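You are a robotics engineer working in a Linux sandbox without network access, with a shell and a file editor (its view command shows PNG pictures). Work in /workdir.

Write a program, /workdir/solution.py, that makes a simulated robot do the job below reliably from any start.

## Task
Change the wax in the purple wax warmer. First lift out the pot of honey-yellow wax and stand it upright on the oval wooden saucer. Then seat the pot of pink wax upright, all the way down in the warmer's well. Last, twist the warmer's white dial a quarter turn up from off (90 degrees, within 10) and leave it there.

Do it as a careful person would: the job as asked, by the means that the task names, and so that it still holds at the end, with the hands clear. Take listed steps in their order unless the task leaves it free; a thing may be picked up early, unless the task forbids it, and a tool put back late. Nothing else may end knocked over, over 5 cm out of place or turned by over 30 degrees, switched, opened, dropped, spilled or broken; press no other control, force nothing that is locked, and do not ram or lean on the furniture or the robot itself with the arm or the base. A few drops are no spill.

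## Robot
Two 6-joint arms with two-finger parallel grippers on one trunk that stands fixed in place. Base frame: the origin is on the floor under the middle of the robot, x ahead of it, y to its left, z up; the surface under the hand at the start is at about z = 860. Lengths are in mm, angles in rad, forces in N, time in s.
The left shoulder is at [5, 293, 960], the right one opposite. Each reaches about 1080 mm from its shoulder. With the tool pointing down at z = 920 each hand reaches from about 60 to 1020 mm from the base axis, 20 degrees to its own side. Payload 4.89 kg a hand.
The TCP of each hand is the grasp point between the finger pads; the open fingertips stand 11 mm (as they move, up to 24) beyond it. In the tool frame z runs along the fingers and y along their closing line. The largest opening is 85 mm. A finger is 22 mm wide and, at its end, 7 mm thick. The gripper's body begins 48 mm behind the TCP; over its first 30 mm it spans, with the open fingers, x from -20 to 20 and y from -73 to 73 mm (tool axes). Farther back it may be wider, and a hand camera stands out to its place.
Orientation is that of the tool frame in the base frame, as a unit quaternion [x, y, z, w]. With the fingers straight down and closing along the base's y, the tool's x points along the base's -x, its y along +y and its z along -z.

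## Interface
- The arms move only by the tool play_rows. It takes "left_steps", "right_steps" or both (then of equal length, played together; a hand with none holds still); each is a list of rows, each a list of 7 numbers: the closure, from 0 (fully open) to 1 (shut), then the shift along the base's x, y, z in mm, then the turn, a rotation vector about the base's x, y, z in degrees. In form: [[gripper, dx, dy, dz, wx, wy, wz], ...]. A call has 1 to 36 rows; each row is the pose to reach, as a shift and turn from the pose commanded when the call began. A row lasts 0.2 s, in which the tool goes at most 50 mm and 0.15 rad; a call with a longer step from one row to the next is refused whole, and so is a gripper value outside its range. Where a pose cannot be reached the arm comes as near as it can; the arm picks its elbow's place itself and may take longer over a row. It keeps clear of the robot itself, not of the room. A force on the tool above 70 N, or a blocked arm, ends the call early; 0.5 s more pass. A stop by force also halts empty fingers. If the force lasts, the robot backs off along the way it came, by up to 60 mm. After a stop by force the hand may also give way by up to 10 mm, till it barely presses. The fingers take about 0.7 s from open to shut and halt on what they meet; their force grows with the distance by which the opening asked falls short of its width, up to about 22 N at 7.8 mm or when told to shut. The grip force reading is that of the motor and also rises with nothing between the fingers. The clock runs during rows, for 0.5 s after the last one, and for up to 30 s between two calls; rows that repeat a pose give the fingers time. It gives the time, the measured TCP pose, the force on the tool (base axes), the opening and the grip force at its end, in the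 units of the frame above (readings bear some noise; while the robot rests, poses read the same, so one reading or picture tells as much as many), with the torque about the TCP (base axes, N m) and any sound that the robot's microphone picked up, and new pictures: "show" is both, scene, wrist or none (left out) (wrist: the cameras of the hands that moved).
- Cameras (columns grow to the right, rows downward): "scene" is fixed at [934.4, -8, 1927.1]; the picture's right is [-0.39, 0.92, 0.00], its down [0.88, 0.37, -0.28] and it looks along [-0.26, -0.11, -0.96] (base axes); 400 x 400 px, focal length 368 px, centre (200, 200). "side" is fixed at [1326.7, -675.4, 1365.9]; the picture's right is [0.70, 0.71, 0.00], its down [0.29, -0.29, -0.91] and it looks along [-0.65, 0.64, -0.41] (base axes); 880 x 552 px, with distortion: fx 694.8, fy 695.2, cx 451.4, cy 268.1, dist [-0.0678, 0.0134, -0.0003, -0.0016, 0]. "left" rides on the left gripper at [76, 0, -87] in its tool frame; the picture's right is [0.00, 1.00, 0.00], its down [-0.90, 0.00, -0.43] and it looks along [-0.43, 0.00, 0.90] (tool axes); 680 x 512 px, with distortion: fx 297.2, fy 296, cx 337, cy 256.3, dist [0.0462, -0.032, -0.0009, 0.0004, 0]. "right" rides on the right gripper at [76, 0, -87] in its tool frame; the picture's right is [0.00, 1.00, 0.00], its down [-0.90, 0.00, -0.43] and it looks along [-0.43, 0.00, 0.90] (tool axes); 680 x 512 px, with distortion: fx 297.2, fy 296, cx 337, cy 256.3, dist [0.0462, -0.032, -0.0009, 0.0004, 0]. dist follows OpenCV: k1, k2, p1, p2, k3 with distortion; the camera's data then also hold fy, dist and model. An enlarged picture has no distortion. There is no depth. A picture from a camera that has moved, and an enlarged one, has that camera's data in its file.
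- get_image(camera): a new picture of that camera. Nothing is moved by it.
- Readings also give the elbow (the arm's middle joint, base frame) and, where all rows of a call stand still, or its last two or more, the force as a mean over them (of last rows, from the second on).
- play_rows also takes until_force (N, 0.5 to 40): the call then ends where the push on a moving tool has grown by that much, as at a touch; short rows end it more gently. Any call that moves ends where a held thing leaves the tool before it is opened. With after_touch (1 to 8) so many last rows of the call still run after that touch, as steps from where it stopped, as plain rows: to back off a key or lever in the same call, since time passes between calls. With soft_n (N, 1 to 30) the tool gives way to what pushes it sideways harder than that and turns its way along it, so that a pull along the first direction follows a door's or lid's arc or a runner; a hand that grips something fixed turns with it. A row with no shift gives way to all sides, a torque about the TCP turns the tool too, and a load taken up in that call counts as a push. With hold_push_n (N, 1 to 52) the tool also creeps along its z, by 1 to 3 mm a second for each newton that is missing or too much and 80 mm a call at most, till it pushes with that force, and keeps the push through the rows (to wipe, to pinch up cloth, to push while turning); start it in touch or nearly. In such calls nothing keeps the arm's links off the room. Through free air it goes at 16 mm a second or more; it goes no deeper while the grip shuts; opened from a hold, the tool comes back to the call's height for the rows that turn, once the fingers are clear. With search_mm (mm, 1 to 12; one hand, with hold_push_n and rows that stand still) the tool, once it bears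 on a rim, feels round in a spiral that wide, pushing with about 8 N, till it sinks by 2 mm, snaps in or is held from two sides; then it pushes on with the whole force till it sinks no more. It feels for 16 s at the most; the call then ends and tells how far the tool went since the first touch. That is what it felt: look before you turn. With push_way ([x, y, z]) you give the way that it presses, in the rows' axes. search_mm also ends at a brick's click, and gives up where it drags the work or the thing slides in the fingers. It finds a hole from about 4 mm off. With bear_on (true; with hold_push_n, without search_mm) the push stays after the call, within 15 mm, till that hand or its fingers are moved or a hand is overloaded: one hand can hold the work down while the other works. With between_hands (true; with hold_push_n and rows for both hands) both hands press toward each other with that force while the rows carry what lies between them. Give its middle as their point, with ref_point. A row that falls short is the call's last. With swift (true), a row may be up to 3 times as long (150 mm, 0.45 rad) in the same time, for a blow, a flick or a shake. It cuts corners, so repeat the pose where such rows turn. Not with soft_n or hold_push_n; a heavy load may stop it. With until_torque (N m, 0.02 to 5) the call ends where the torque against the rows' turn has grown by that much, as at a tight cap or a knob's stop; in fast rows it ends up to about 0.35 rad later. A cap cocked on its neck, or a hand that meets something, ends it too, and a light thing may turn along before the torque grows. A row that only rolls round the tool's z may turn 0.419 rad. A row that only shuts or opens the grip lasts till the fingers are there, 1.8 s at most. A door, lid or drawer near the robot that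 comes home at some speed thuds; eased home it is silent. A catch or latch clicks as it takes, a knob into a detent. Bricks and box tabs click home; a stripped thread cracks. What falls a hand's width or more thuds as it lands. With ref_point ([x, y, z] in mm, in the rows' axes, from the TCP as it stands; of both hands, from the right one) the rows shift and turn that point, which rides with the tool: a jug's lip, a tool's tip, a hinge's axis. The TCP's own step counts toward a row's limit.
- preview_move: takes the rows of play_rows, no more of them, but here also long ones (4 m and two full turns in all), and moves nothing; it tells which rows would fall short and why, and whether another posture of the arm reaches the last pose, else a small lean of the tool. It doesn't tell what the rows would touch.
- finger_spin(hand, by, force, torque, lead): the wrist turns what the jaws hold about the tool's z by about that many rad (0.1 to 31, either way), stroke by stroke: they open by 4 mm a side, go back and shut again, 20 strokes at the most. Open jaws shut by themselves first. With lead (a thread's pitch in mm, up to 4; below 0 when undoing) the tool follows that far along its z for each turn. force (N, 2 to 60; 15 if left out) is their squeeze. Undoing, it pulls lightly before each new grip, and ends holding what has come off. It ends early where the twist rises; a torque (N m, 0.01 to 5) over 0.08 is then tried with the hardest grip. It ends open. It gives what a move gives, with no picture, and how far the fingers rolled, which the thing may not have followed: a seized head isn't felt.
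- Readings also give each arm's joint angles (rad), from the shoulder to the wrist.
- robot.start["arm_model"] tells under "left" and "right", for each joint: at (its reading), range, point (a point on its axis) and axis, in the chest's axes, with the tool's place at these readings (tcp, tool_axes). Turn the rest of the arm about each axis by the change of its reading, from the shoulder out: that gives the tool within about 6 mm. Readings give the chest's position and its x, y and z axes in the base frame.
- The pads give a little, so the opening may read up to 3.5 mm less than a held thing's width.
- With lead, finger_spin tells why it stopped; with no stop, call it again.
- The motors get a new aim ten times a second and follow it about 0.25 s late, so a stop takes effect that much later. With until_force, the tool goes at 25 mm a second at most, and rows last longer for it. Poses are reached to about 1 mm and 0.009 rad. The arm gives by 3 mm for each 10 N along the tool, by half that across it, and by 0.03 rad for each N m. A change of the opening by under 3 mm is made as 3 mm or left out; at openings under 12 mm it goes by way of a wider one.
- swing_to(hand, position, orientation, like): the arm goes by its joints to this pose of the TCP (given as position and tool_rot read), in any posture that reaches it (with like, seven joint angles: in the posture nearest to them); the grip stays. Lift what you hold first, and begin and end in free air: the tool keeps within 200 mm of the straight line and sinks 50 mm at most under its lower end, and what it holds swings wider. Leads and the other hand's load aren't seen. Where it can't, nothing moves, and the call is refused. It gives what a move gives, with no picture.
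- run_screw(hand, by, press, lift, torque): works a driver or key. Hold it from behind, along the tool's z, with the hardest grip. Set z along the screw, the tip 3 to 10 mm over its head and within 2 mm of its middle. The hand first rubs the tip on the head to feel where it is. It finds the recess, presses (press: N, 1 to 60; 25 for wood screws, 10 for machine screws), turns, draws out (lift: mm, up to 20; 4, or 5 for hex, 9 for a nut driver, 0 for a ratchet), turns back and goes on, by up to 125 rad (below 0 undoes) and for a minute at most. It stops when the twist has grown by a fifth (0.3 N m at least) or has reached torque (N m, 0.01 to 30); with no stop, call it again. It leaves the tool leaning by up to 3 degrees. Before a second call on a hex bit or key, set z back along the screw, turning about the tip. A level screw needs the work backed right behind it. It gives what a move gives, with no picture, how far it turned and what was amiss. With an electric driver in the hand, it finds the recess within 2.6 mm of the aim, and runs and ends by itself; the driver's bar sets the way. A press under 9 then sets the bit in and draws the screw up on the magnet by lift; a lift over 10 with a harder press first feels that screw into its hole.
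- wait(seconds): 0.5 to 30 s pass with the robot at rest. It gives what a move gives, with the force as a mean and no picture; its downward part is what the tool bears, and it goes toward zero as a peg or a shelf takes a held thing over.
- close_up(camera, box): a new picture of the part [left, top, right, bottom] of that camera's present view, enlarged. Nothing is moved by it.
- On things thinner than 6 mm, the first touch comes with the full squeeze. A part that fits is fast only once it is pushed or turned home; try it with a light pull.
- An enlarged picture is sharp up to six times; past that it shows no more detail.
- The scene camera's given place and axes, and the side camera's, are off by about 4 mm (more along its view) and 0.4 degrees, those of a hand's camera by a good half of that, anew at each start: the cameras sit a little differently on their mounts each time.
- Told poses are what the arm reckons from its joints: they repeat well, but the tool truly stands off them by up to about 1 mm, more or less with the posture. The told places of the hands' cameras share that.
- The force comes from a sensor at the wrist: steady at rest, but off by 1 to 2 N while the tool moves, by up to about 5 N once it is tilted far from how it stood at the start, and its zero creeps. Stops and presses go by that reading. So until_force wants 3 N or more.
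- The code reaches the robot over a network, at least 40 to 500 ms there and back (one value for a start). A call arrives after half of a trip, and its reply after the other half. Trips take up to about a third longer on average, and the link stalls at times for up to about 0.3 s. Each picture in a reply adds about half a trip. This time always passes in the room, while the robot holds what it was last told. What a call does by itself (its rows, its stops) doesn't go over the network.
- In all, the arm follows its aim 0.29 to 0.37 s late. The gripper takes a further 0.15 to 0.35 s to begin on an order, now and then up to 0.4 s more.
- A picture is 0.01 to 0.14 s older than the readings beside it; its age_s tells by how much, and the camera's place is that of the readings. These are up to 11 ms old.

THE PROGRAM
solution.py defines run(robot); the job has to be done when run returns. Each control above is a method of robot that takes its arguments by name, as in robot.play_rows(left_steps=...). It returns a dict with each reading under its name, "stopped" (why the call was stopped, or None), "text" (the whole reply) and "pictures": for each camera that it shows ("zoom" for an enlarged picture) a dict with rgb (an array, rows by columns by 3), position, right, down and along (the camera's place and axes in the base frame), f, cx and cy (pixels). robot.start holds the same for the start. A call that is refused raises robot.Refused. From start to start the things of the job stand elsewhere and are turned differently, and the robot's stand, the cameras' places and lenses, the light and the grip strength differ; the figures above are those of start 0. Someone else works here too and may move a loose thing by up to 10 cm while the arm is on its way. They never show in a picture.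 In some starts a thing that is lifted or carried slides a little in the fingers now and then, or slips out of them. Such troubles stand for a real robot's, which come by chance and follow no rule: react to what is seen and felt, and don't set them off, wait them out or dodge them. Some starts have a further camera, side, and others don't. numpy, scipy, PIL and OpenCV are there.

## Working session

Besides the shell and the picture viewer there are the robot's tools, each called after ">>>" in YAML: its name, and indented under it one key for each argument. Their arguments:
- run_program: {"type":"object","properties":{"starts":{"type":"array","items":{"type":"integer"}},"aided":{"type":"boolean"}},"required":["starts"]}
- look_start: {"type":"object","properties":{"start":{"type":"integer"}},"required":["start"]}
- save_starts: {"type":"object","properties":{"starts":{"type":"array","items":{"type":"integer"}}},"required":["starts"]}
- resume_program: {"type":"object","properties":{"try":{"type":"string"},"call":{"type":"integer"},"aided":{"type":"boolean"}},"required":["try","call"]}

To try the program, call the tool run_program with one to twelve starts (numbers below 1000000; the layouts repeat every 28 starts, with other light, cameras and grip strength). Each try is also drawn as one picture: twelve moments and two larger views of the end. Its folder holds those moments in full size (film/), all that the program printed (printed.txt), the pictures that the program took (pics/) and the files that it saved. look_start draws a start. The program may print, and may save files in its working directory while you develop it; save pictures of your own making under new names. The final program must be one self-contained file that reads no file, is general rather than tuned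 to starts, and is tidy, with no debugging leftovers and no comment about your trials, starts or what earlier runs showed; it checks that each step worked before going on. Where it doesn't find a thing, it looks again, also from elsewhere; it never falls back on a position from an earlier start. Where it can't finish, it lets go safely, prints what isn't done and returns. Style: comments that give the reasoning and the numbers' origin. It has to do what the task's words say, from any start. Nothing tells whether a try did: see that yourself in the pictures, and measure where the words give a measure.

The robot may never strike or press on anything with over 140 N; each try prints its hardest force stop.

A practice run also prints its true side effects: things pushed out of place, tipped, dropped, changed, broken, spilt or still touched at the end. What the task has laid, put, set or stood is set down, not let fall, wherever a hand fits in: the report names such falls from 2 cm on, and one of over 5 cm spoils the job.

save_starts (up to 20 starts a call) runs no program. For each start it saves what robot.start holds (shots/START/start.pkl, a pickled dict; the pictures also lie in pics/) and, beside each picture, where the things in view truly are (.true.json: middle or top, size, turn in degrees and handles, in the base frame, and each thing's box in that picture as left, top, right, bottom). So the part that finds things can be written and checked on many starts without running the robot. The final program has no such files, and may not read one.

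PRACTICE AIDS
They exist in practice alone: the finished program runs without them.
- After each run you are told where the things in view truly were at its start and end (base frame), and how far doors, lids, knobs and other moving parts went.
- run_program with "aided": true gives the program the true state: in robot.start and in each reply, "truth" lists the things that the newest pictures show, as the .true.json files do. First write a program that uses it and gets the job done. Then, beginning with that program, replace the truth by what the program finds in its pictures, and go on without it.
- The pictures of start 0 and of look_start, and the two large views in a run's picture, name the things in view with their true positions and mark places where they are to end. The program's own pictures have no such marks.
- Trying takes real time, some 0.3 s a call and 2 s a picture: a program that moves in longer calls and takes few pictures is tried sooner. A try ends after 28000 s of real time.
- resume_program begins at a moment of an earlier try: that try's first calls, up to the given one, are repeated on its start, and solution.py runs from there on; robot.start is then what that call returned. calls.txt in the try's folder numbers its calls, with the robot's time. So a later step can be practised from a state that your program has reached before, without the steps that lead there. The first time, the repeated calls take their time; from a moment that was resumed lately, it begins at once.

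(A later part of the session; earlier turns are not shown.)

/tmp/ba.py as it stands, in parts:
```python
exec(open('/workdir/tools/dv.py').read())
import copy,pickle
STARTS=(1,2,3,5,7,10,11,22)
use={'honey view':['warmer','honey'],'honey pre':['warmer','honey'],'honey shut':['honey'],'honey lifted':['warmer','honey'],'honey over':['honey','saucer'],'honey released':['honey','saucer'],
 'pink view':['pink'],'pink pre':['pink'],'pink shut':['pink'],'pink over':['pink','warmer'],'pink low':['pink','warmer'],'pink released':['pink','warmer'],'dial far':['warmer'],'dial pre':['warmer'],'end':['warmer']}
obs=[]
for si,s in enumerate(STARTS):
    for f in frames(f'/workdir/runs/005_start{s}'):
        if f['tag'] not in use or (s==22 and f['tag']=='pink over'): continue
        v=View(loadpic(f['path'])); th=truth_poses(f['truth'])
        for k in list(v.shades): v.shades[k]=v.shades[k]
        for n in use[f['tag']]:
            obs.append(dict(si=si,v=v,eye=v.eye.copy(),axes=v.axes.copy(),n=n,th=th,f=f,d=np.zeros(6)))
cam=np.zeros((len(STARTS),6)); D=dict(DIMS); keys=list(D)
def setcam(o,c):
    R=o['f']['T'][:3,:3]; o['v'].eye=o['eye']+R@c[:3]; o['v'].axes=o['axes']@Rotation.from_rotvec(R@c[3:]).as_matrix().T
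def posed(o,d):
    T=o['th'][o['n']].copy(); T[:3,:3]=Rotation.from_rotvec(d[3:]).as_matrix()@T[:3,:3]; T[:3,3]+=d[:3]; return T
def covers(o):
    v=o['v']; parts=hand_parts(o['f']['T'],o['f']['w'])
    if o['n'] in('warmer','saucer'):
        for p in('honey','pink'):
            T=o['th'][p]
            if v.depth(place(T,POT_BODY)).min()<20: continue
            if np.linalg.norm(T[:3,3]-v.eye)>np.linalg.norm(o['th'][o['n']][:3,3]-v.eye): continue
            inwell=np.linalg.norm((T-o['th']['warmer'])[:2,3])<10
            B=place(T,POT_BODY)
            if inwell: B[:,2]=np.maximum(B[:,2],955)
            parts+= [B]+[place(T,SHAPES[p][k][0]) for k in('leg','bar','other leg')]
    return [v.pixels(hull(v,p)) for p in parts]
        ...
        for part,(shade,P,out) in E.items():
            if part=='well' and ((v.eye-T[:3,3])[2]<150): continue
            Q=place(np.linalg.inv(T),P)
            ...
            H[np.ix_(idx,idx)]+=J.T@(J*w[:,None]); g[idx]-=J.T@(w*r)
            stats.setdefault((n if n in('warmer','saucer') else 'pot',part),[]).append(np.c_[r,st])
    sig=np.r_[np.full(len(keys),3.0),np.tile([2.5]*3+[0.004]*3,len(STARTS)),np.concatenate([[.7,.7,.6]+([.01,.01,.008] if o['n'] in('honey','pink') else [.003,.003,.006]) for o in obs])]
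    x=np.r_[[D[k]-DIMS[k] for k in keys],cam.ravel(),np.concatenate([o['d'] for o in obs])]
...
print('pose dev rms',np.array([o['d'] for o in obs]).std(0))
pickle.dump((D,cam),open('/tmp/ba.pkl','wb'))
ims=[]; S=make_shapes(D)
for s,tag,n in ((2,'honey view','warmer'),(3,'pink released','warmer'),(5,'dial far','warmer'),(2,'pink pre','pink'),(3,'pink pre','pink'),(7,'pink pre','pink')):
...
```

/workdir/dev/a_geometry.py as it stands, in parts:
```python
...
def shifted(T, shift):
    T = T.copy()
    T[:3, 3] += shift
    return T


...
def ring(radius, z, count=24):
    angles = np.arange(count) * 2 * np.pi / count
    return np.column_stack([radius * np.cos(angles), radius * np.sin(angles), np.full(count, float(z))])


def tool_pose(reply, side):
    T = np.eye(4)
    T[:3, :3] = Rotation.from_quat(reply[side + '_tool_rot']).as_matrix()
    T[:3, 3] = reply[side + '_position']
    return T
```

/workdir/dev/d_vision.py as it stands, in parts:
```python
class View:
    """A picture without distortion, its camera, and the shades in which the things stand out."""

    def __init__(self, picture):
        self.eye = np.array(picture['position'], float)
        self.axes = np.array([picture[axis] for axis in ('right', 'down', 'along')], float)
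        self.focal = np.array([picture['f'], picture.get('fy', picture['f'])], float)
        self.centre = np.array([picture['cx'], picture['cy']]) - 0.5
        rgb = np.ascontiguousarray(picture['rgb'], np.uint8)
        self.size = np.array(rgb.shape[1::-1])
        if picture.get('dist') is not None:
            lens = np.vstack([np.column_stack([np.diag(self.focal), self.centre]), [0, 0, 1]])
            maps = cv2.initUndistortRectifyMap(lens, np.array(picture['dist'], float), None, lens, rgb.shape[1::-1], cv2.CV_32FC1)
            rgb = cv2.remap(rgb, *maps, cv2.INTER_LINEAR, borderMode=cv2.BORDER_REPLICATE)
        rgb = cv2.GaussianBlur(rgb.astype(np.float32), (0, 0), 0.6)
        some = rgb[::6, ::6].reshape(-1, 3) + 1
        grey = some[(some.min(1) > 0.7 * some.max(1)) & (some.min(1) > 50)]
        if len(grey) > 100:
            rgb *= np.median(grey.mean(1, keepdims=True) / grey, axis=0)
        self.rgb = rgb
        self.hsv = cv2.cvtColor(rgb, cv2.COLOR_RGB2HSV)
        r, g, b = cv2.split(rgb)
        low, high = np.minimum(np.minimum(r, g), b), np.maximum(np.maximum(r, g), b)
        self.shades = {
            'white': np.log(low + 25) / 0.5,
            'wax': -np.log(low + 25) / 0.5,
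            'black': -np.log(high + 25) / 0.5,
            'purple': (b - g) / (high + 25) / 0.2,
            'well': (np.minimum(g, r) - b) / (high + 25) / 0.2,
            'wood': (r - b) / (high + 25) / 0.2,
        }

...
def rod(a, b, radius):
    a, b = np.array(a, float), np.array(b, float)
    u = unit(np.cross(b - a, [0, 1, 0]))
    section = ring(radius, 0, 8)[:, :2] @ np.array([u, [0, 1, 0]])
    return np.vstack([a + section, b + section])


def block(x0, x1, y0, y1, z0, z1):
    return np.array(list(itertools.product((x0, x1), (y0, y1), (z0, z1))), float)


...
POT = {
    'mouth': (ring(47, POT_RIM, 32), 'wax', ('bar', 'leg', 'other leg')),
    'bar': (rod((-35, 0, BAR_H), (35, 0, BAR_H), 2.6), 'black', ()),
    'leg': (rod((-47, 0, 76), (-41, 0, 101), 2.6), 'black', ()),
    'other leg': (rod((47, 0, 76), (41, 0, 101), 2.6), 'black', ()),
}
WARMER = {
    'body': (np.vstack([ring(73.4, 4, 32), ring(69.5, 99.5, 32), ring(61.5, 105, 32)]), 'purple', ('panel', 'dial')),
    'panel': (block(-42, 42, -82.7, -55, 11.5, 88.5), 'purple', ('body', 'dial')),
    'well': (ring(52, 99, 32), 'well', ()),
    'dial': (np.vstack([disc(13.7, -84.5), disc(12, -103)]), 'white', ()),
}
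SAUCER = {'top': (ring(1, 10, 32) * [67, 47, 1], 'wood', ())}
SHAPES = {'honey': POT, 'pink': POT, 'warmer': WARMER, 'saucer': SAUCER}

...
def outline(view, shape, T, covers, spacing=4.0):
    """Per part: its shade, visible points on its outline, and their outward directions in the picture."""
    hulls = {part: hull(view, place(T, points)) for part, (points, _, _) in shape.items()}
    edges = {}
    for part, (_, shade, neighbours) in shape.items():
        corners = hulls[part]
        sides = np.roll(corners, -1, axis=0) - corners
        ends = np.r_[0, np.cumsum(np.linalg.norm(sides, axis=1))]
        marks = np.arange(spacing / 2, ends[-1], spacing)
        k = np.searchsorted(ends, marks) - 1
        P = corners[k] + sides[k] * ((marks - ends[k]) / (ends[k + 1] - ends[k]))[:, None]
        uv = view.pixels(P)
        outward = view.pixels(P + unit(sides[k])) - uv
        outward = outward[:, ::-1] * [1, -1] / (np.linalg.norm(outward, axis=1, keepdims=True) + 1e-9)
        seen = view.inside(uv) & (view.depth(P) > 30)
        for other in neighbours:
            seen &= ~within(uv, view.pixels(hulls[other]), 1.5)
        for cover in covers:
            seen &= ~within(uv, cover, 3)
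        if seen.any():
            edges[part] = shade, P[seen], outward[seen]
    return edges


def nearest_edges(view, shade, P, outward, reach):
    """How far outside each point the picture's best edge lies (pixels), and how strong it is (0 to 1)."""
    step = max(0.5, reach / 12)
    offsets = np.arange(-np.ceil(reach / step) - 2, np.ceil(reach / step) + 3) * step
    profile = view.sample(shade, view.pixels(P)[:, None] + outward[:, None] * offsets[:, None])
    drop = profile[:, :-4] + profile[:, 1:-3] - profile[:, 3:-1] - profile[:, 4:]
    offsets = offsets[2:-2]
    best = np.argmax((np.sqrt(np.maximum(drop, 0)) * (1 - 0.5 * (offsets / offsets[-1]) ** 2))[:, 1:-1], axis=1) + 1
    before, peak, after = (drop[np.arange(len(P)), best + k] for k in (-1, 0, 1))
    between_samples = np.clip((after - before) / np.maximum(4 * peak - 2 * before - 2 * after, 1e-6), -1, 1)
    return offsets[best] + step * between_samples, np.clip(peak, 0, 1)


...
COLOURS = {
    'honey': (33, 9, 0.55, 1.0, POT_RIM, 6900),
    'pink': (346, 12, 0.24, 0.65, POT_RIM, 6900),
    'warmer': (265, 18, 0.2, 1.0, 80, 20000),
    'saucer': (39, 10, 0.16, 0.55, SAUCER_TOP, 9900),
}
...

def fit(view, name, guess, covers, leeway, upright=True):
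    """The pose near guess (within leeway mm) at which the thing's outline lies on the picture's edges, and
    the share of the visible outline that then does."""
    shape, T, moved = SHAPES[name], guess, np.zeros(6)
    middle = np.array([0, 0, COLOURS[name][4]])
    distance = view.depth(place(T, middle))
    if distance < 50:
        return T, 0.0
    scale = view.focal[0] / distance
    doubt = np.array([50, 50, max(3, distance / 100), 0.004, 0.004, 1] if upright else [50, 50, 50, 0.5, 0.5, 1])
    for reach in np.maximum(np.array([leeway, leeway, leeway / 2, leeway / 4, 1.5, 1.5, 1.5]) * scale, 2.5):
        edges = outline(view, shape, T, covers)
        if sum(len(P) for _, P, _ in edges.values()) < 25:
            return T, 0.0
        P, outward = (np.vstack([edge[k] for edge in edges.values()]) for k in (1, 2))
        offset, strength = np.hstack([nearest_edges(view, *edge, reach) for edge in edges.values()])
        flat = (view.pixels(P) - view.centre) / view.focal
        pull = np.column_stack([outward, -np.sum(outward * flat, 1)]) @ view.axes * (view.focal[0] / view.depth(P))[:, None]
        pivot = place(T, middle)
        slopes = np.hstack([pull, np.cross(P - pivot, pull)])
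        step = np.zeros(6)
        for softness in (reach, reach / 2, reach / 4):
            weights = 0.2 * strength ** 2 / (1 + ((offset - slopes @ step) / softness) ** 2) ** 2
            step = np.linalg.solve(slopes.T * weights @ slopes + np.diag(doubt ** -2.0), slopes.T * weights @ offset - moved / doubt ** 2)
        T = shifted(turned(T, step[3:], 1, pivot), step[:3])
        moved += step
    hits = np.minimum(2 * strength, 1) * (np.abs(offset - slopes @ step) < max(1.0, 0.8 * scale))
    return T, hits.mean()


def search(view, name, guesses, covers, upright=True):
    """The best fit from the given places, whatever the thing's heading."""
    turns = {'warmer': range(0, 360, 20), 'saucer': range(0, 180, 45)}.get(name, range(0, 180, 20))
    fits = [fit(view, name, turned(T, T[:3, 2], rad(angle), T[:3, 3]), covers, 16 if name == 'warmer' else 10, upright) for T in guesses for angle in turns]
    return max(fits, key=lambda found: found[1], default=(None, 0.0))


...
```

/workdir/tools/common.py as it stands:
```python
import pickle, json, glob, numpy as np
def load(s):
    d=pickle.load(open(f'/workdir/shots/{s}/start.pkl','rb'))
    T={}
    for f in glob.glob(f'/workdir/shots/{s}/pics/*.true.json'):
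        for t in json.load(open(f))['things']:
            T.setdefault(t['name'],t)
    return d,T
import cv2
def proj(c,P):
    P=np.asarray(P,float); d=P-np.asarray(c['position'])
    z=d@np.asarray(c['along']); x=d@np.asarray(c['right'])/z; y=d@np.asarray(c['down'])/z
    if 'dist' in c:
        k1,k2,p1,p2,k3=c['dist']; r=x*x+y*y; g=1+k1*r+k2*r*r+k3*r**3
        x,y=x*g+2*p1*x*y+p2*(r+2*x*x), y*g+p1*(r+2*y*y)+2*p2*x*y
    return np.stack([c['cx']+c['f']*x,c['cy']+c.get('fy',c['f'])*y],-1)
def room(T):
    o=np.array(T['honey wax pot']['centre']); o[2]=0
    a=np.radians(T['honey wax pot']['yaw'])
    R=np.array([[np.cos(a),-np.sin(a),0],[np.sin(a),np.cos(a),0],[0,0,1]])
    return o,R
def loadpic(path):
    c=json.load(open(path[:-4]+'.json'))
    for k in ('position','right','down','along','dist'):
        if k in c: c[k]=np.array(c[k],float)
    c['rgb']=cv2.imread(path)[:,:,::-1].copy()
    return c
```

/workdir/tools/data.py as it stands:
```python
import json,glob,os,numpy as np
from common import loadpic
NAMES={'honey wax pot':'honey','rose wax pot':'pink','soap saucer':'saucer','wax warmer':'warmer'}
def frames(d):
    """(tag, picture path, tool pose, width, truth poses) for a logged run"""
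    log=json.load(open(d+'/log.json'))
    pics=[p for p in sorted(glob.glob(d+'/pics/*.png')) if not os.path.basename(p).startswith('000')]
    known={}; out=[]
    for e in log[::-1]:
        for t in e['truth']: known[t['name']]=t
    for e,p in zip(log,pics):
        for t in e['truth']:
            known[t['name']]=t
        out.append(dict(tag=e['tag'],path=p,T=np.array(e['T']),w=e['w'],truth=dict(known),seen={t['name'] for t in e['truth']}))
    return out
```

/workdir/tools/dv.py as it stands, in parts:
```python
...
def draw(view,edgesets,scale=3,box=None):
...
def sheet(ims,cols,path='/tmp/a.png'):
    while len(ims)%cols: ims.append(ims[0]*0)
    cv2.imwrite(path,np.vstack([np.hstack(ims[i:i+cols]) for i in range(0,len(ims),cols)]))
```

View /tmp/a.png

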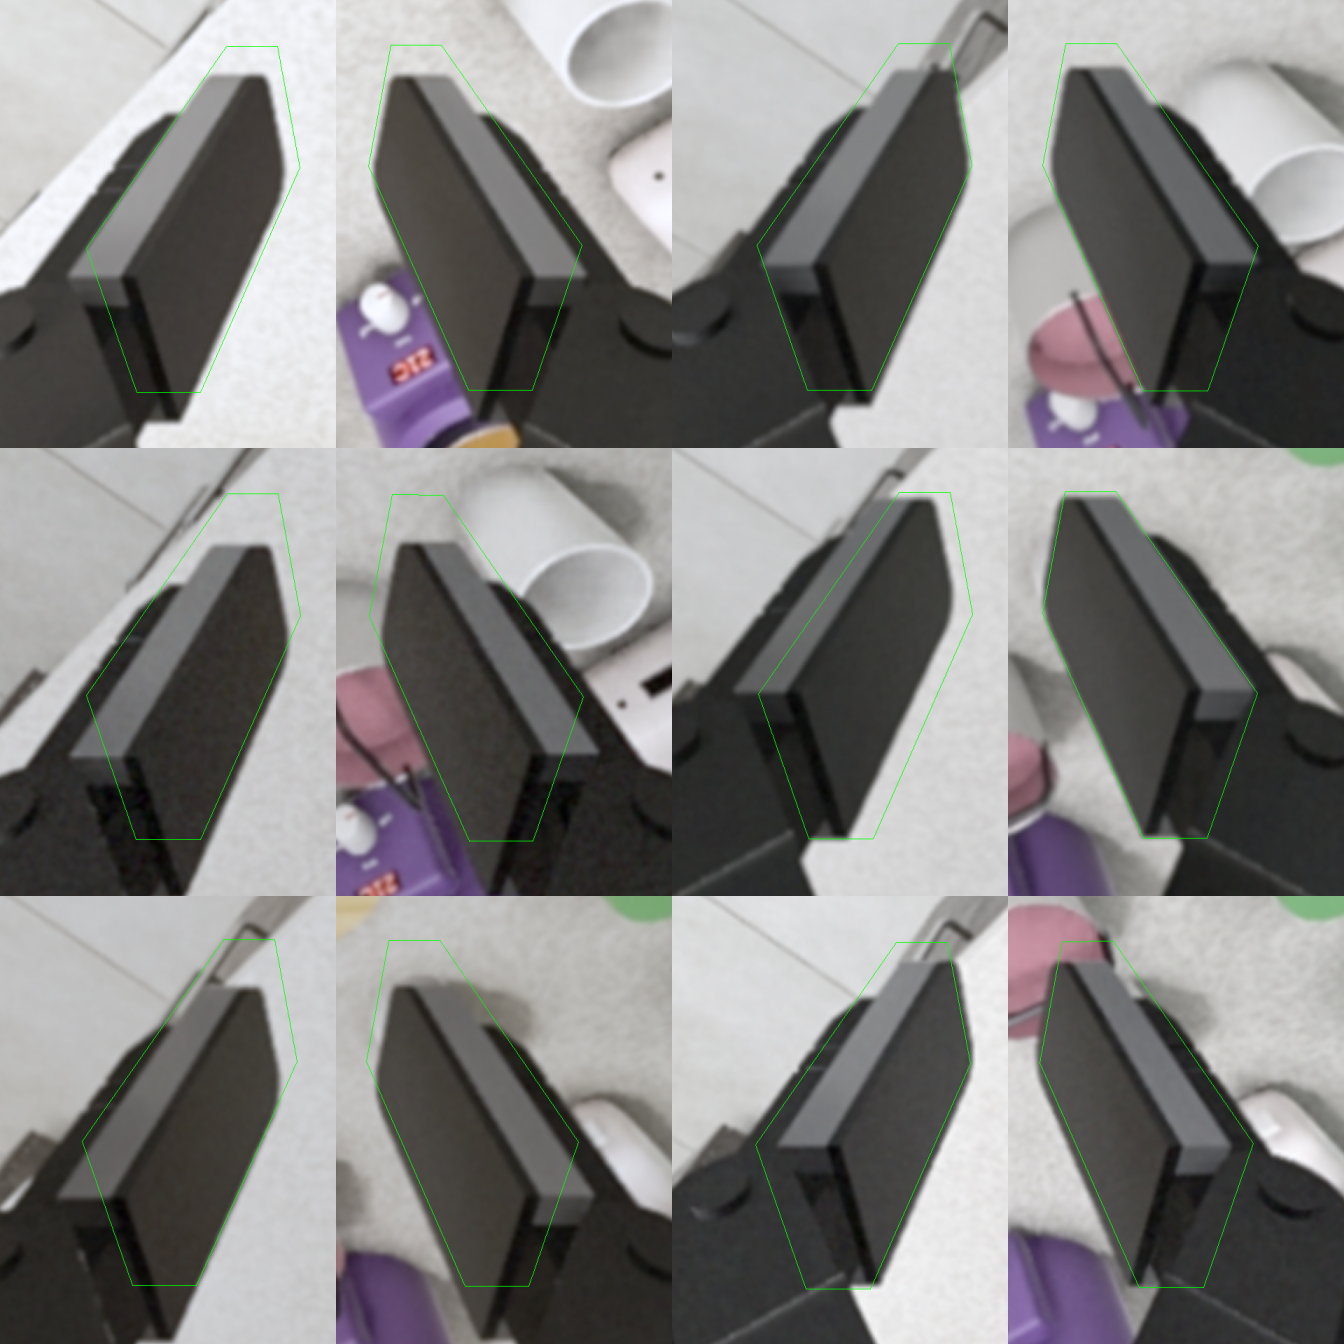

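```bash
cd /workdir/dev; cat > /tmp/ba2.py <<'E'
src=open('/tmp/ba.py').read()
src=src[:src.index("ims=[]; S=make_shapes")]
src=src.replace("import copy,pickle",'''import copy,pickle
DIMS=dict(y0=44.,y1=50.,z0=-27.,pad_y=42.6,tip=9.,x0=-11.,x1=11.,body_r=49.,foot_z=0.,rim_z=76.,mouth_r=47.)
def make_shapes(D):
    S=dict(SHAPES)
    S['hand']={}
    for s in(-1,1):
        S['hand']['side%d'%s]=(block(11,11,s*D['y0'],s*D['y1'],D['z0'],-4),'white',())
        S['hand']['pad%d'%s]=(block(D['x0'],D['x1'],s*D['pad_y'],s*D['pad_y'],-26,D['tip']),'black',())
    P=dict(POT); P['body']=(np.vstack([ring(D['body_r'],z,32) for z in(D['foot_z'],70)]),'grey',('mouth',))
    P['mouth']=(ring(D['mouth_r'],D['rim_z'],32),)+POT['mouth'][1:]
    S['honey']=S['pink']=P
    return S
''')
src=src.replace("cam=np.zeros((len(STARTS),6))",'''for si,s in enumerate(STARTS):
    side='left' if s==10 else 'right'
    d,_=load(s); F=frames(f'/workdir/runs/005_start{s}'); f=[f for f in F if f['tag']=='honey view'][0]
    for pic,T in((d['pictures'][side],tool_pose(d,side)),(loadpic(f['path']),f['T'])):
        v=View(pic); obs.append(dict(si=si,v=v,eye=v.eye.copy(),axes=v.axes.copy(),n='hand',th={'hand':T},f=dict(T=T,w=85,tag='hand'),d=np.zeros(6)))
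cam=pickle.load(open('/tmp/ba.pkl','rb'))[1]''')
src=src.replace("    v=o['v']; parts=","    if o['n']=='hand': return []\n    v=o['v']; parts=")
src=src.replace("[.7,.7,.6]+([.01,.01,.008] if o['n'] in('honey','pink') else [.003,.003,.006])","[.03]*3+[.0003]*3 if o['n']=='hand' else [.7,.7,.6]+([.01,.01,.008] if o['n'] in('honey','pink') else [.003,.003,.006])")
src=src.replace("pickle.dump((D,cam),open('/tmp/ba.pkl','wb'))","")
src=src.replace("n if n in('warmer','saucer') else","n if n in('warmer','saucer','hand') else")
src=src.replace("if part=='well' and","if part=='body' and n!='warmer' and np.linalg.norm((T-o['th']['warmer'])[:3,3])<60: continue\n            if part=='well' and")
exec(src)
ims=[]; S=make_shapes(D)
for s,tag,n in ((2,'hand','hand'),(3,'pink over','pink'),(5,'honey over','honey'),(2,'pink pre','pink'),(1,'pink over','pink'),(11,'pink over','pink')):
    o=[o for o in obs if STARTS[o['si']]==s and o['f']['tag']==tag and o['n']==n][0]; setcam(o,cam[o['si']])
    ims.append(draw(o['v'],[outline(o['v'],S[n],posed(o,o['d']),covers(o),2.0)],scale=3,box=620))
sheet(ims,3)
E
python - <<'E'
s=open('d_vision.py').read()
s=s.replace("            'wax':","            'grey': np.log(low + 25) / 0.2,\n            'wax':")
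s=s.replace("    offsets = offsets[2:-2]\n","    if shade == 'grey':\n        drop = np.abs(drop)\n    offsets = offsets[2:-2]\n")
open('d_vision.py','w').write(s)
E
python /tmp/ba2.py
```

```text
{'y0': 44.0, 'y1': 49.4, 'z0': -26.9, 'pad_y': 43.7, 'tip': 12.5, 'x0': -12.8, 'x1': 11.4, 'body_r': 47.8, 'foot_z': 3.6, 'rim_z': 76.1, 'mouth_r': 46.9}
[[ 1.    0.24  0.01  2.16 -0.26  0.12 -0.22]
 [ 2.    0.58  1.31  1.33  0.36 -0.15  0.47]
 [ 3.    2.11  0.61  3.94  0.07  0.22  0.3 ]
 [ 5.   -1.94  1.68  0.88 -0.02 -0.37  0.09]
 [ 7.    1.22  1.73  3.3   0.07  0.16  0.08]
 [10.   -0.27 -0.81  0.88 -0.22 -0.08  0.11]
 [11.    2.29  0.14 -2.83 -0.08  0.04 -0.08]
 [22.    2.32  0.69  3.13  0.24  0.07 -0.05]]
('warmer', 'body') 6417 med|r| 0.32  within1.5 0.97 strength q10,q50 [0.57 1.  ]
('warmer', 'panel') 2912 med|r| 0.47  within1.5 0.91 strength q10,q50 [0.56 1.  ]
('warmer', 'well') 1024 med|r| 0.24  within1.5 0.98 strength q10,q50 [1. 1.]
('warmer', 'dial') 2278 med|r| 0.33  within1.5 0.92 strength q10,q50 [0.43 1.  ]
('pot', 'mouth') 5142 med|r| 0.33  within1.5 0.94 strength q10,q50 [0.98 1.  ]
('pot', 'bar') 2305 med|r| 0.35  within1.5 0.94 strength q10,q50 [0.7 1. ]
('pot', 'leg') 716 med|r| 0.33  within1.5 0.93 strength q10,q50 [1. 1.]
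('pot', 'other leg') 970 med|r| 0.35  within1.5 0.94 strength q10,q50 [1. 1.]
('pot', 'body') 4720 med|r| 0.91  within1.5 0.78 strength q10,q50 [0.38 1.  ]
('saucer', 'top') 804 med|r| 0.30  within1.5 1.00 strength q10,q50 [0.74 1.  ]
('hand', 'side-1') 304 med|r| 0.62  within1.5 0.69 strength q10,q50 [0.34 1.  ]
('hand', 'pad-1') 672 med|r| 0.87  within1.5 0.65 strength q10,q50 [0.15 1.  ]
('hand', 'side1') 304 med|r| 0.50  within1.5 0.79 strength q10,q50 [0.98 1.  ]
('hand', 'pad1') 672 med|r| 0.73  within1.5 0.69 strength q10,q50 [0.08 1.  ]
pose dev rms [0.29 0.29 0.21 0.   0.   0.  ]
```

View /tmp/a.png

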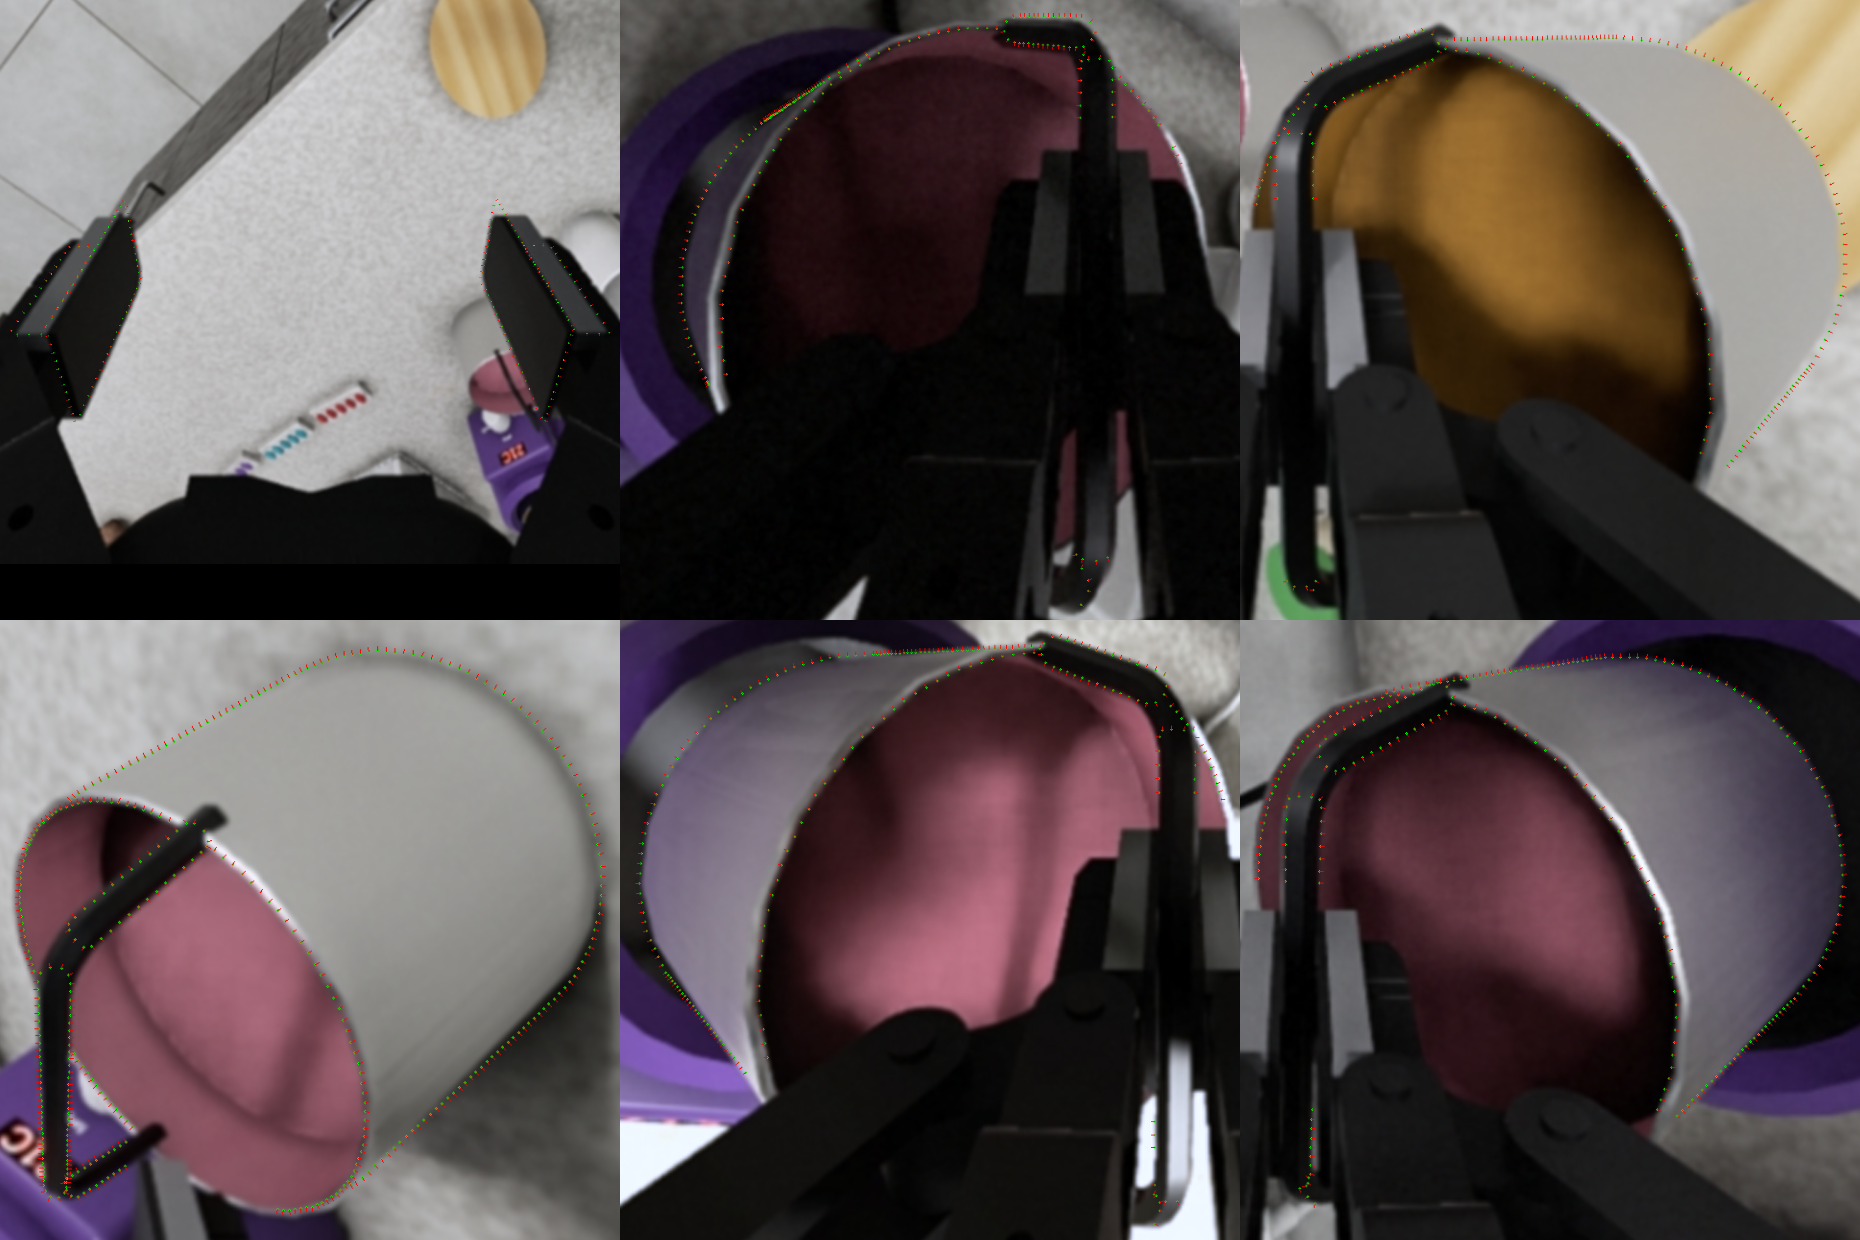

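```bash
cd /workdir/dev; python - <<'E'
s=open('/tmp/ba2.py').read()
s=s.replace("tip=9.","tip=8.").replace("s*D['pad_y'],s*D['pad_y']","s*D['pad_y'],s*D['y0']").replace("'grey',('mouth',))","'grey',('collar',)); P['collar']=(ring(52,74,32),None,())")
s=s.replace("exec(src)","src=src.replace('(9,6,4,3,3,3)','(5,4,3,3,3,3,3)')\nexec(src)")
s=s.replace("(3,'pink over','pink'),(5,'honey over','honey'),(2,'pink pre','pink'),(1,'pink over','pink'),(11,'pink over','pink')","(3,'hand','hand'),(11,'hand','hand')").replace("box=620","box=900").replace("sheet(ims,3)","sheet([i[250:650] for i in ims],1)")
open('/tmp/ba2.py','w').write(s)
s=open('d_vision.py').read()
s=s.replace("        if seen.any():","        if shade and seen.any():")
open('d_vision.py','w').write(s)
E
python /tmp/ba2.py
```

```text
{'y0': 44.1, 'y1': 49.5, 'z0': -26.9, 'pad_y': 42.9, 'tip': 10.1, 'x0': -11.0, 'x1': 11.0, 'body_r': 47.6, 'foot_z': -1.6, 'rim_z': 76.1, 'mouth_r': 46.9}
[[ 1.    0.33 -0.08  2.18 -0.3   0.11 -0.24]
 [ 2.    0.67  1.31  1.24  0.37 -0.15  0.47]
 [ 3.    2.26  0.51  4.06  0.06  0.17  0.25]
 [ 5.   -1.85  1.66  0.93 -0.01 -0.39  0.1 ]
 [ 7.    1.34  1.81  3.32  0.09  0.14  0.11]
 [10.   -0.31 -0.72  0.82 -0.21 -0.08  0.1 ]
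 [11.    2.07  0.36 -2.9  -0.02  0.09 -0.11]
 [22.    1.73  0.08  3.27  0.15  0.18 -0.12]]
('warmer', 'body') 6420 med|r| 0.31  within1.5 0.96 strength q10,q50 [0.57 1.  ]
('warmer', 'panel') 2912 med|r| 0.47  within1.5 0.90 strength q10,q50 [0.56 1.  ]
('warmer', 'well') 1019 med|r| 0.24  within1.5 0.98 strength q10,q50 [1. 1.]
('warmer', 'dial') 2279 med|r| 0.33  within1.5 0.92 strength q10,q50 [0.43 1.  ]
('pot', 'mouth') 5144 med|r| 0.33  within1.5 0.94 strength q10,q50 [0.96 1.  ]
('pot', 'bar') 2343 med|r| 0.34  within1.5 0.93 strength q10,q50 [0.68 1.  ]
('pot', 'leg') 717 med|r| 0.35  within1.5 0.93 strength q10,q50 [0.99 1.  ]
('pot', 'other leg') 970 med|r| 0.32  within1.5 0.93 strength q10,q50 [1. 1.]
('pot', 'body') 3557 med|r| 1.10  within1.5 0.67 strength q10,q50 [0.29 1.  ]
('saucer', 'top') 802 med|r| 0.30  within1.5 1.00 strength q10,q50 [0.74 1.  ]
('hand', 'side-1') 304 med|r| 0.94  within1.5 0.63 strength q10,q50 [0.31 1.  ]
('hand', 'pad-1') 624 med|r| 1.25  within1.5 0.59 strength q10,q50 [0.36 1.  ]
('hand', 'side1') 304 med|r| 0.44  within1.5 0.79 strength q10,q50 [0.84 1.  ]
('hand', 'pad1') 624 med|r| 0.72  within1.5 0.69 strength q10,q50 [0.3 1. ]
pose dev rms [0.26 0.27 0.2  0.   0.   0.  ]
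```

View /tmp/a.png

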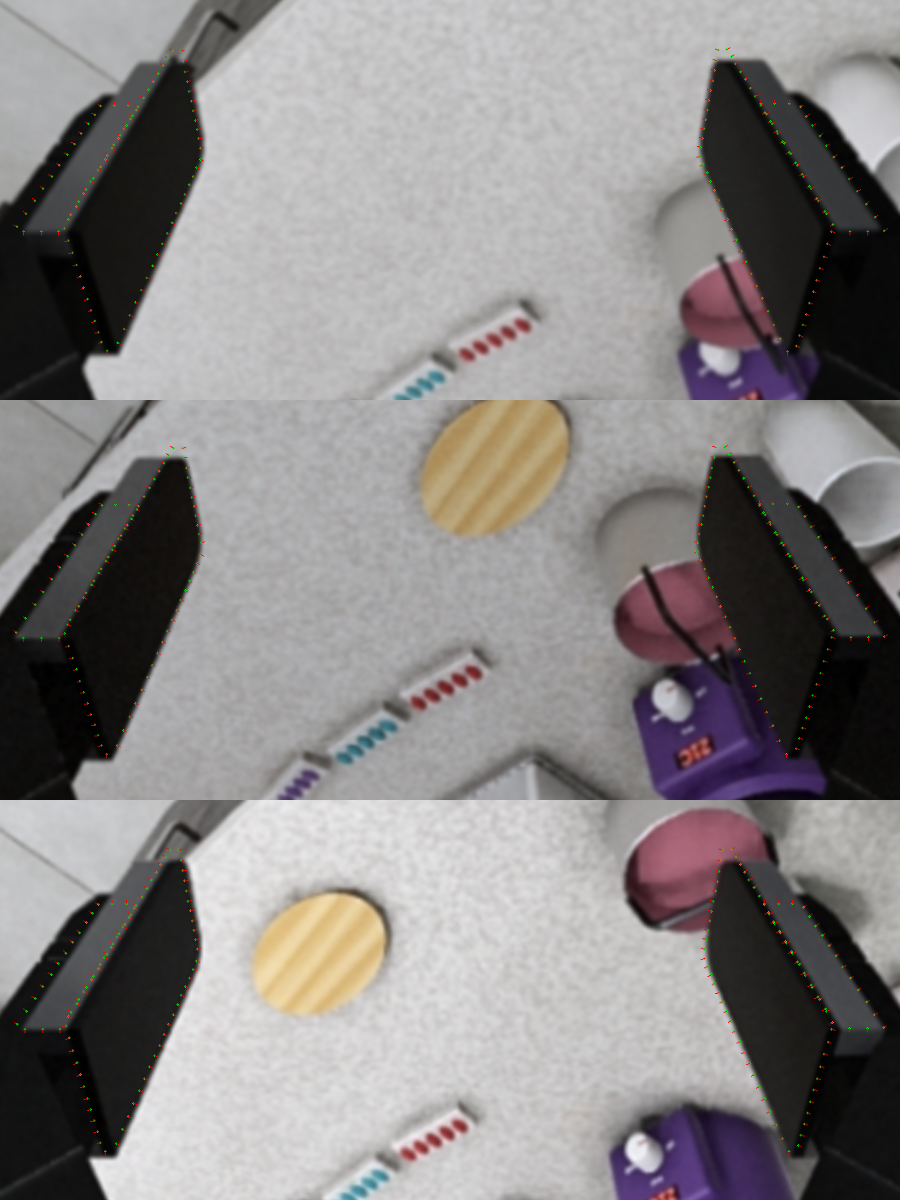

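```bash
cd /workdir/dev; python - <<'E'
s=open('/tmp/ba2.py').read()
s=s.replace("tip=8.","tip=6.,tip_far=10.,toe=0.,dy=0.,foot_r=47.,dz=0.")
s=s.replace("""    P=dict(POT);""","""    for k,(p,a,b) in S['hand'].items():
        s=np.sign(p[0,1])
        if k.startswith('pad'): p[(p[:,0]<0)&(p[:,2]>0),2]=D['tip_far']
        p[:,1]+=D['dy']+s*D['toe']*(p[:,2]+26)/36; p[:,2]+=s*D['dz']
    P=dict(POT);""")
s=s.replace("np.vstack([ring(D['body_r'],z,32) for z in(D['foot_z'],70)])","np.vstack([ring(D['foot_r'],D['foot_z'],32),ring(D['body_r'],72,32)])")
open('/tmp/ba2.py','w').write(s)
E
python /tmp/ba2.py
```

```text
{'y0': 44.1, 'y1': 49.4, 'z0': -27.0, 'pad_y': 42.5, 'tip': 7.1, 'tip_far': 10.5, 'toe': 0.0, 'dy': 0.1, 'foot_r': 46.9, 'dz': 0.0, 'x0': -10.2, 'x1': 11.0, 'body_r': 48.6, 'foot_z': 2.0, 'rim_z': 76.1, 'mouth_r': 46.9}
[[ 1.    0.28  0.07  2.1  -0.26  0.12 -0.25]
 [ 2.    0.6   1.41  1.08  0.37 -0.14  0.46]
 [ 3.    2.18  0.64  4.05  0.07  0.19  0.25]
 [ 5.   -1.96  1.78  0.9   0.   -0.37  0.12]
 [ 7.    1.28  1.76  3.4   0.08  0.13  0.04]
 [10.   -0.22 -0.66  0.8  -0.18 -0.09  0.1 ]
 [11.    2.13  0.34 -2.88 -0.03  0.07 -0.08]
 [22.    1.69  0.15  3.17  0.15  0.18 -0.14]]
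('warmer', 'body') 6418 med|r| 0.31  within1.5 0.97 strength q10,q50 [0.57 1.  ]
('warmer', 'panel') 2914 med|r| 0.48  within1.5 0.91 strength q10,q50 [0.56 1.  ]
('warmer', 'well') 1021 med|r| 0.24  within1.5 0.98 strength q10,q50 [1. 1.]
('warmer', 'dial') 2277 med|r| 0.34  within1.5 0.92 strength q10,q50 [0.43 1.  ]
('pot', 'mouth') 5138 med|r| 0.33  within1.5 0.93 strength q10,q50 [0.94 1.  ]
('pot', 'bar') 2340 med|r| 0.35  within1.5 0.93 strength q10,q50 [0.68 1.  ]
('pot', 'leg') 717 med|r| 0.34  within1.5 0.93 strength q10,q50 [1. 1.]
('pot', 'other leg') 970 med|r| 0.34  within1.5 0.93 strength q10,q50 [1. 1.]
('pot', 'body') 3486 med|r| 0.32  within1.5 0.93 strength q10,q50 [0.4 1. ]
('saucer', 'top') 803 med|r| 0.29  within1.5 1.00 strength q10,q50 [0.74 1.  ]
('hand', 'side-1') 304 med|r| 0.73  within1.5 0.66 strength q10,q50 [0.41 1.  ]
('hand', 'pad-1') 608 med|r| 1.03  within1.5 0.61 strength q10,q50 [0.43 1.  ]
('hand', 'side1') 304 med|r| 0.44  within1.5 0.79 strength q10,q50 [0.88 1.  ]
('hand', 'pad1') 608 med|r| 0.78  within1.5 0.66 strength q10,q50 [0.32 1.  ]
pose dev rms [0.28 0.32 0.2  0.   0.   0.  ]
```

View /tmp/a.png

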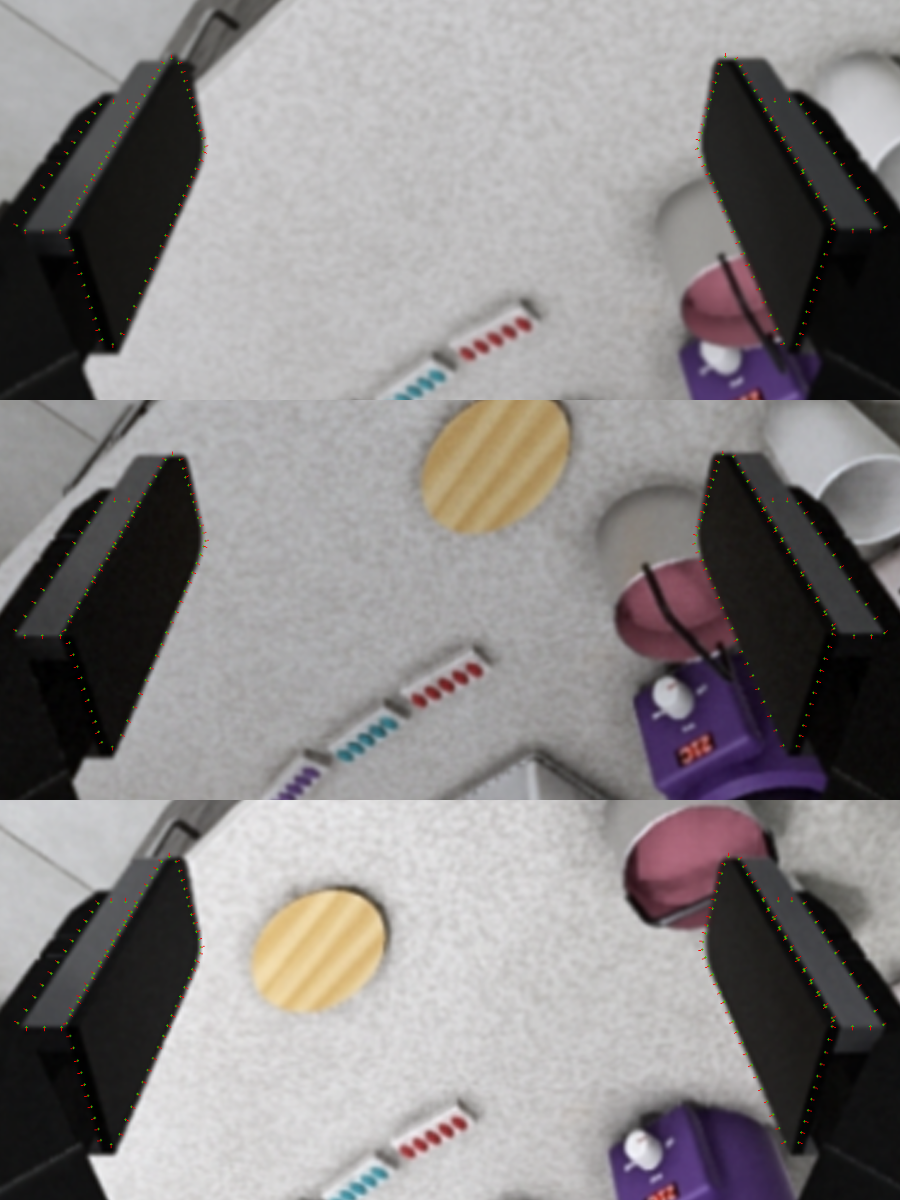

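```bash
cd /workdir/dev; python - <<'E'
s=open('d_vision.py').read()
s=s.replace("""    'other leg': (rod((47, 0, 76), (41, 0, 101), 2.6), 'black', ()),
""","""    'other leg': (rod((47, 0, 76), (41, 0, 101), 2.6), 'black', ()),
    'body': (np.vstack([ring(47, 2, 32), ring(48.6, 72, 32)]), 'grey', ('collar',)),
    'collar': (ring(52, 74), None, ()),
""")
s=s.replace("SHAPES = {'honey': POT, 'pink': POT, 'warmer': WARMER, 'saucer': SAUCER}","""OPEN_FINGERS = {
    **{f'side {s}': (block(11, 11, s * 44.1, s * 49.4, -27, -4), 'white', ()) for s in (-1, 1)},
    **{f'pad {s}': (np.vstack([block(11, 11, s * 42.5, s * 44.1, -26, 7), block(-10.2, -10.2, s * 42.5, s * 44.1, -26, 10.5)]), 'black', ()) for s in (-1, 1)},
}
SHAPES = {'honey': POT, 'pink': POT, 'warmer': WARMER, 'saucer': SAUCER, 'fingers': OPEN_FINGERS}""")
s=s.replace("def fit(view, name, guess, covers, leeway, upright=True):","def fit(view, name, guess, covers, leeway, doubt):")
s=s.replace("    middle = np.array([0, 0, COLOURS[name][4]])\n","    middle = np.vstack([points for points, _, _ in shape.values()]).mean(0)\n")
s=s.replace("    doubt = np.array([50, 50, max(3, distance / 100), 0.004, 0.004, 1] if upright else [50, 50, 50, 0.5, 0.5, 1])\n","    doubt = np.array(doubt, float)\n")
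s=s.replace("def search(view, name, guesses, covers, upright=True):","def search(view, name, guesses, covers, doubt):").replace("else 10, upright)","else 10, doubt)")
s=s.replace("def __init__(self, picture):\n        self.eye = np.array(picture['position'], float)","def __init__(self, picture, shift=0):\n        self.eye = np.array(picture['position'], float) + shift")
s+='''

def mount_error(view, tool):
    """How far the hand's camera sits from its told place (tool axes), going by the fully open fingers, and the fit's score."""
    guesses = [shifted(tool, tool[:3, :3] @ shift) for shift in itertools.product((-3, 0, 3), repeat=3)]
    T, score = max((fit(view, 'fingers', guess, [], 2, [5, 5, 5, 1e-4, 1e-4, 1e-4]) for guess in guesses), key=lambda found: found[1])
    return (tool - T)[:3, 3] @ tool[:3, :3], score
'''
open('d_vision.py','w').write(s)
E
cat > /tmp/t2.py <<'E'
exec(open('/workdir/tools/dv.py').read())
np.set_printoptions(precision=2,suppress=True,linewidth=190)
import time
A=[]
for s in range(40):
    d,_=load(s)
    for side in('left','right'):
        t0=time.time(); e,sc=mount_error(View(d['pictures'][side]),tool_pose(d,side)); A.append(np.r_[e,sc,time.time()-t0,d[side+'_width']])
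A=np.array(A); print(A.mean(0),A.std(0),abs(A).max(0),np.sort(A[:,3])[:10])
for s in (1,2,3,5,7,10,11,22):
    side='left' if s==10 else 'right'; d,_=load(s)
    f=[f for f in frames(f'/workdir/runs/005_start{s}') if f['tag']=='honey view'][0]
    print(s,*mount_error(View(d['pictures'][side]),tool_pose(d,side)),*mount_error(View(loadpic(f['path'])),f['T']),f['w'])
E
python /tmp/t2.py
```

```text
[ 0.06  0.21  0.82  0.92  0.17 85.18] [1.91 1.36 2.62 0.02 0.01 0.09] [ 4.47  3.01  5.88  0.95  0.18 85.3 ] [0.83 0.83 0.85 0.86 0.88 0.88 0.88 0.89 0.89 0.89]
1 [0.4  0.74 3.13] 0.9214939405751783 [ 0.7  -0.11  2.36] 0.9105719743772994 85.0
2 [ 1.1  -0.32  0.96] 0.9344247662743856 [ 0.3  -0.04  0.36] 0.9008712214092875 85.1
3 [ 2.42 -0.09  3.89] 0.8251528074575025 [2.45 0.06 3.67] 0.8437626860862555 85.1
5 [-2.45  1.37  1.41] 0.9316291254620219 [-3.04  2.15  1.06] 0.8800559154776639 85.3
7 [1.6  0.44 4.66] 0.8814751602882562 [1.45 1.53 3.86] 0.8831513316132301 85.2
10 [-0.58 -1.17  0.44] 0.9259933094645656 [-0.54 -0.57  0.22] 0.9173106260077898 85.2
11 [ 2.47  0.1  -2.1 ] 0.9014364841372468 [ 2.55  0.44 -3.08] 0.9044381186019542 85.3
22 [1.82 0.1  3.34] 0.884436751520911 [2.12 0.95 3.05] 0.9069117058155148 85.1
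```

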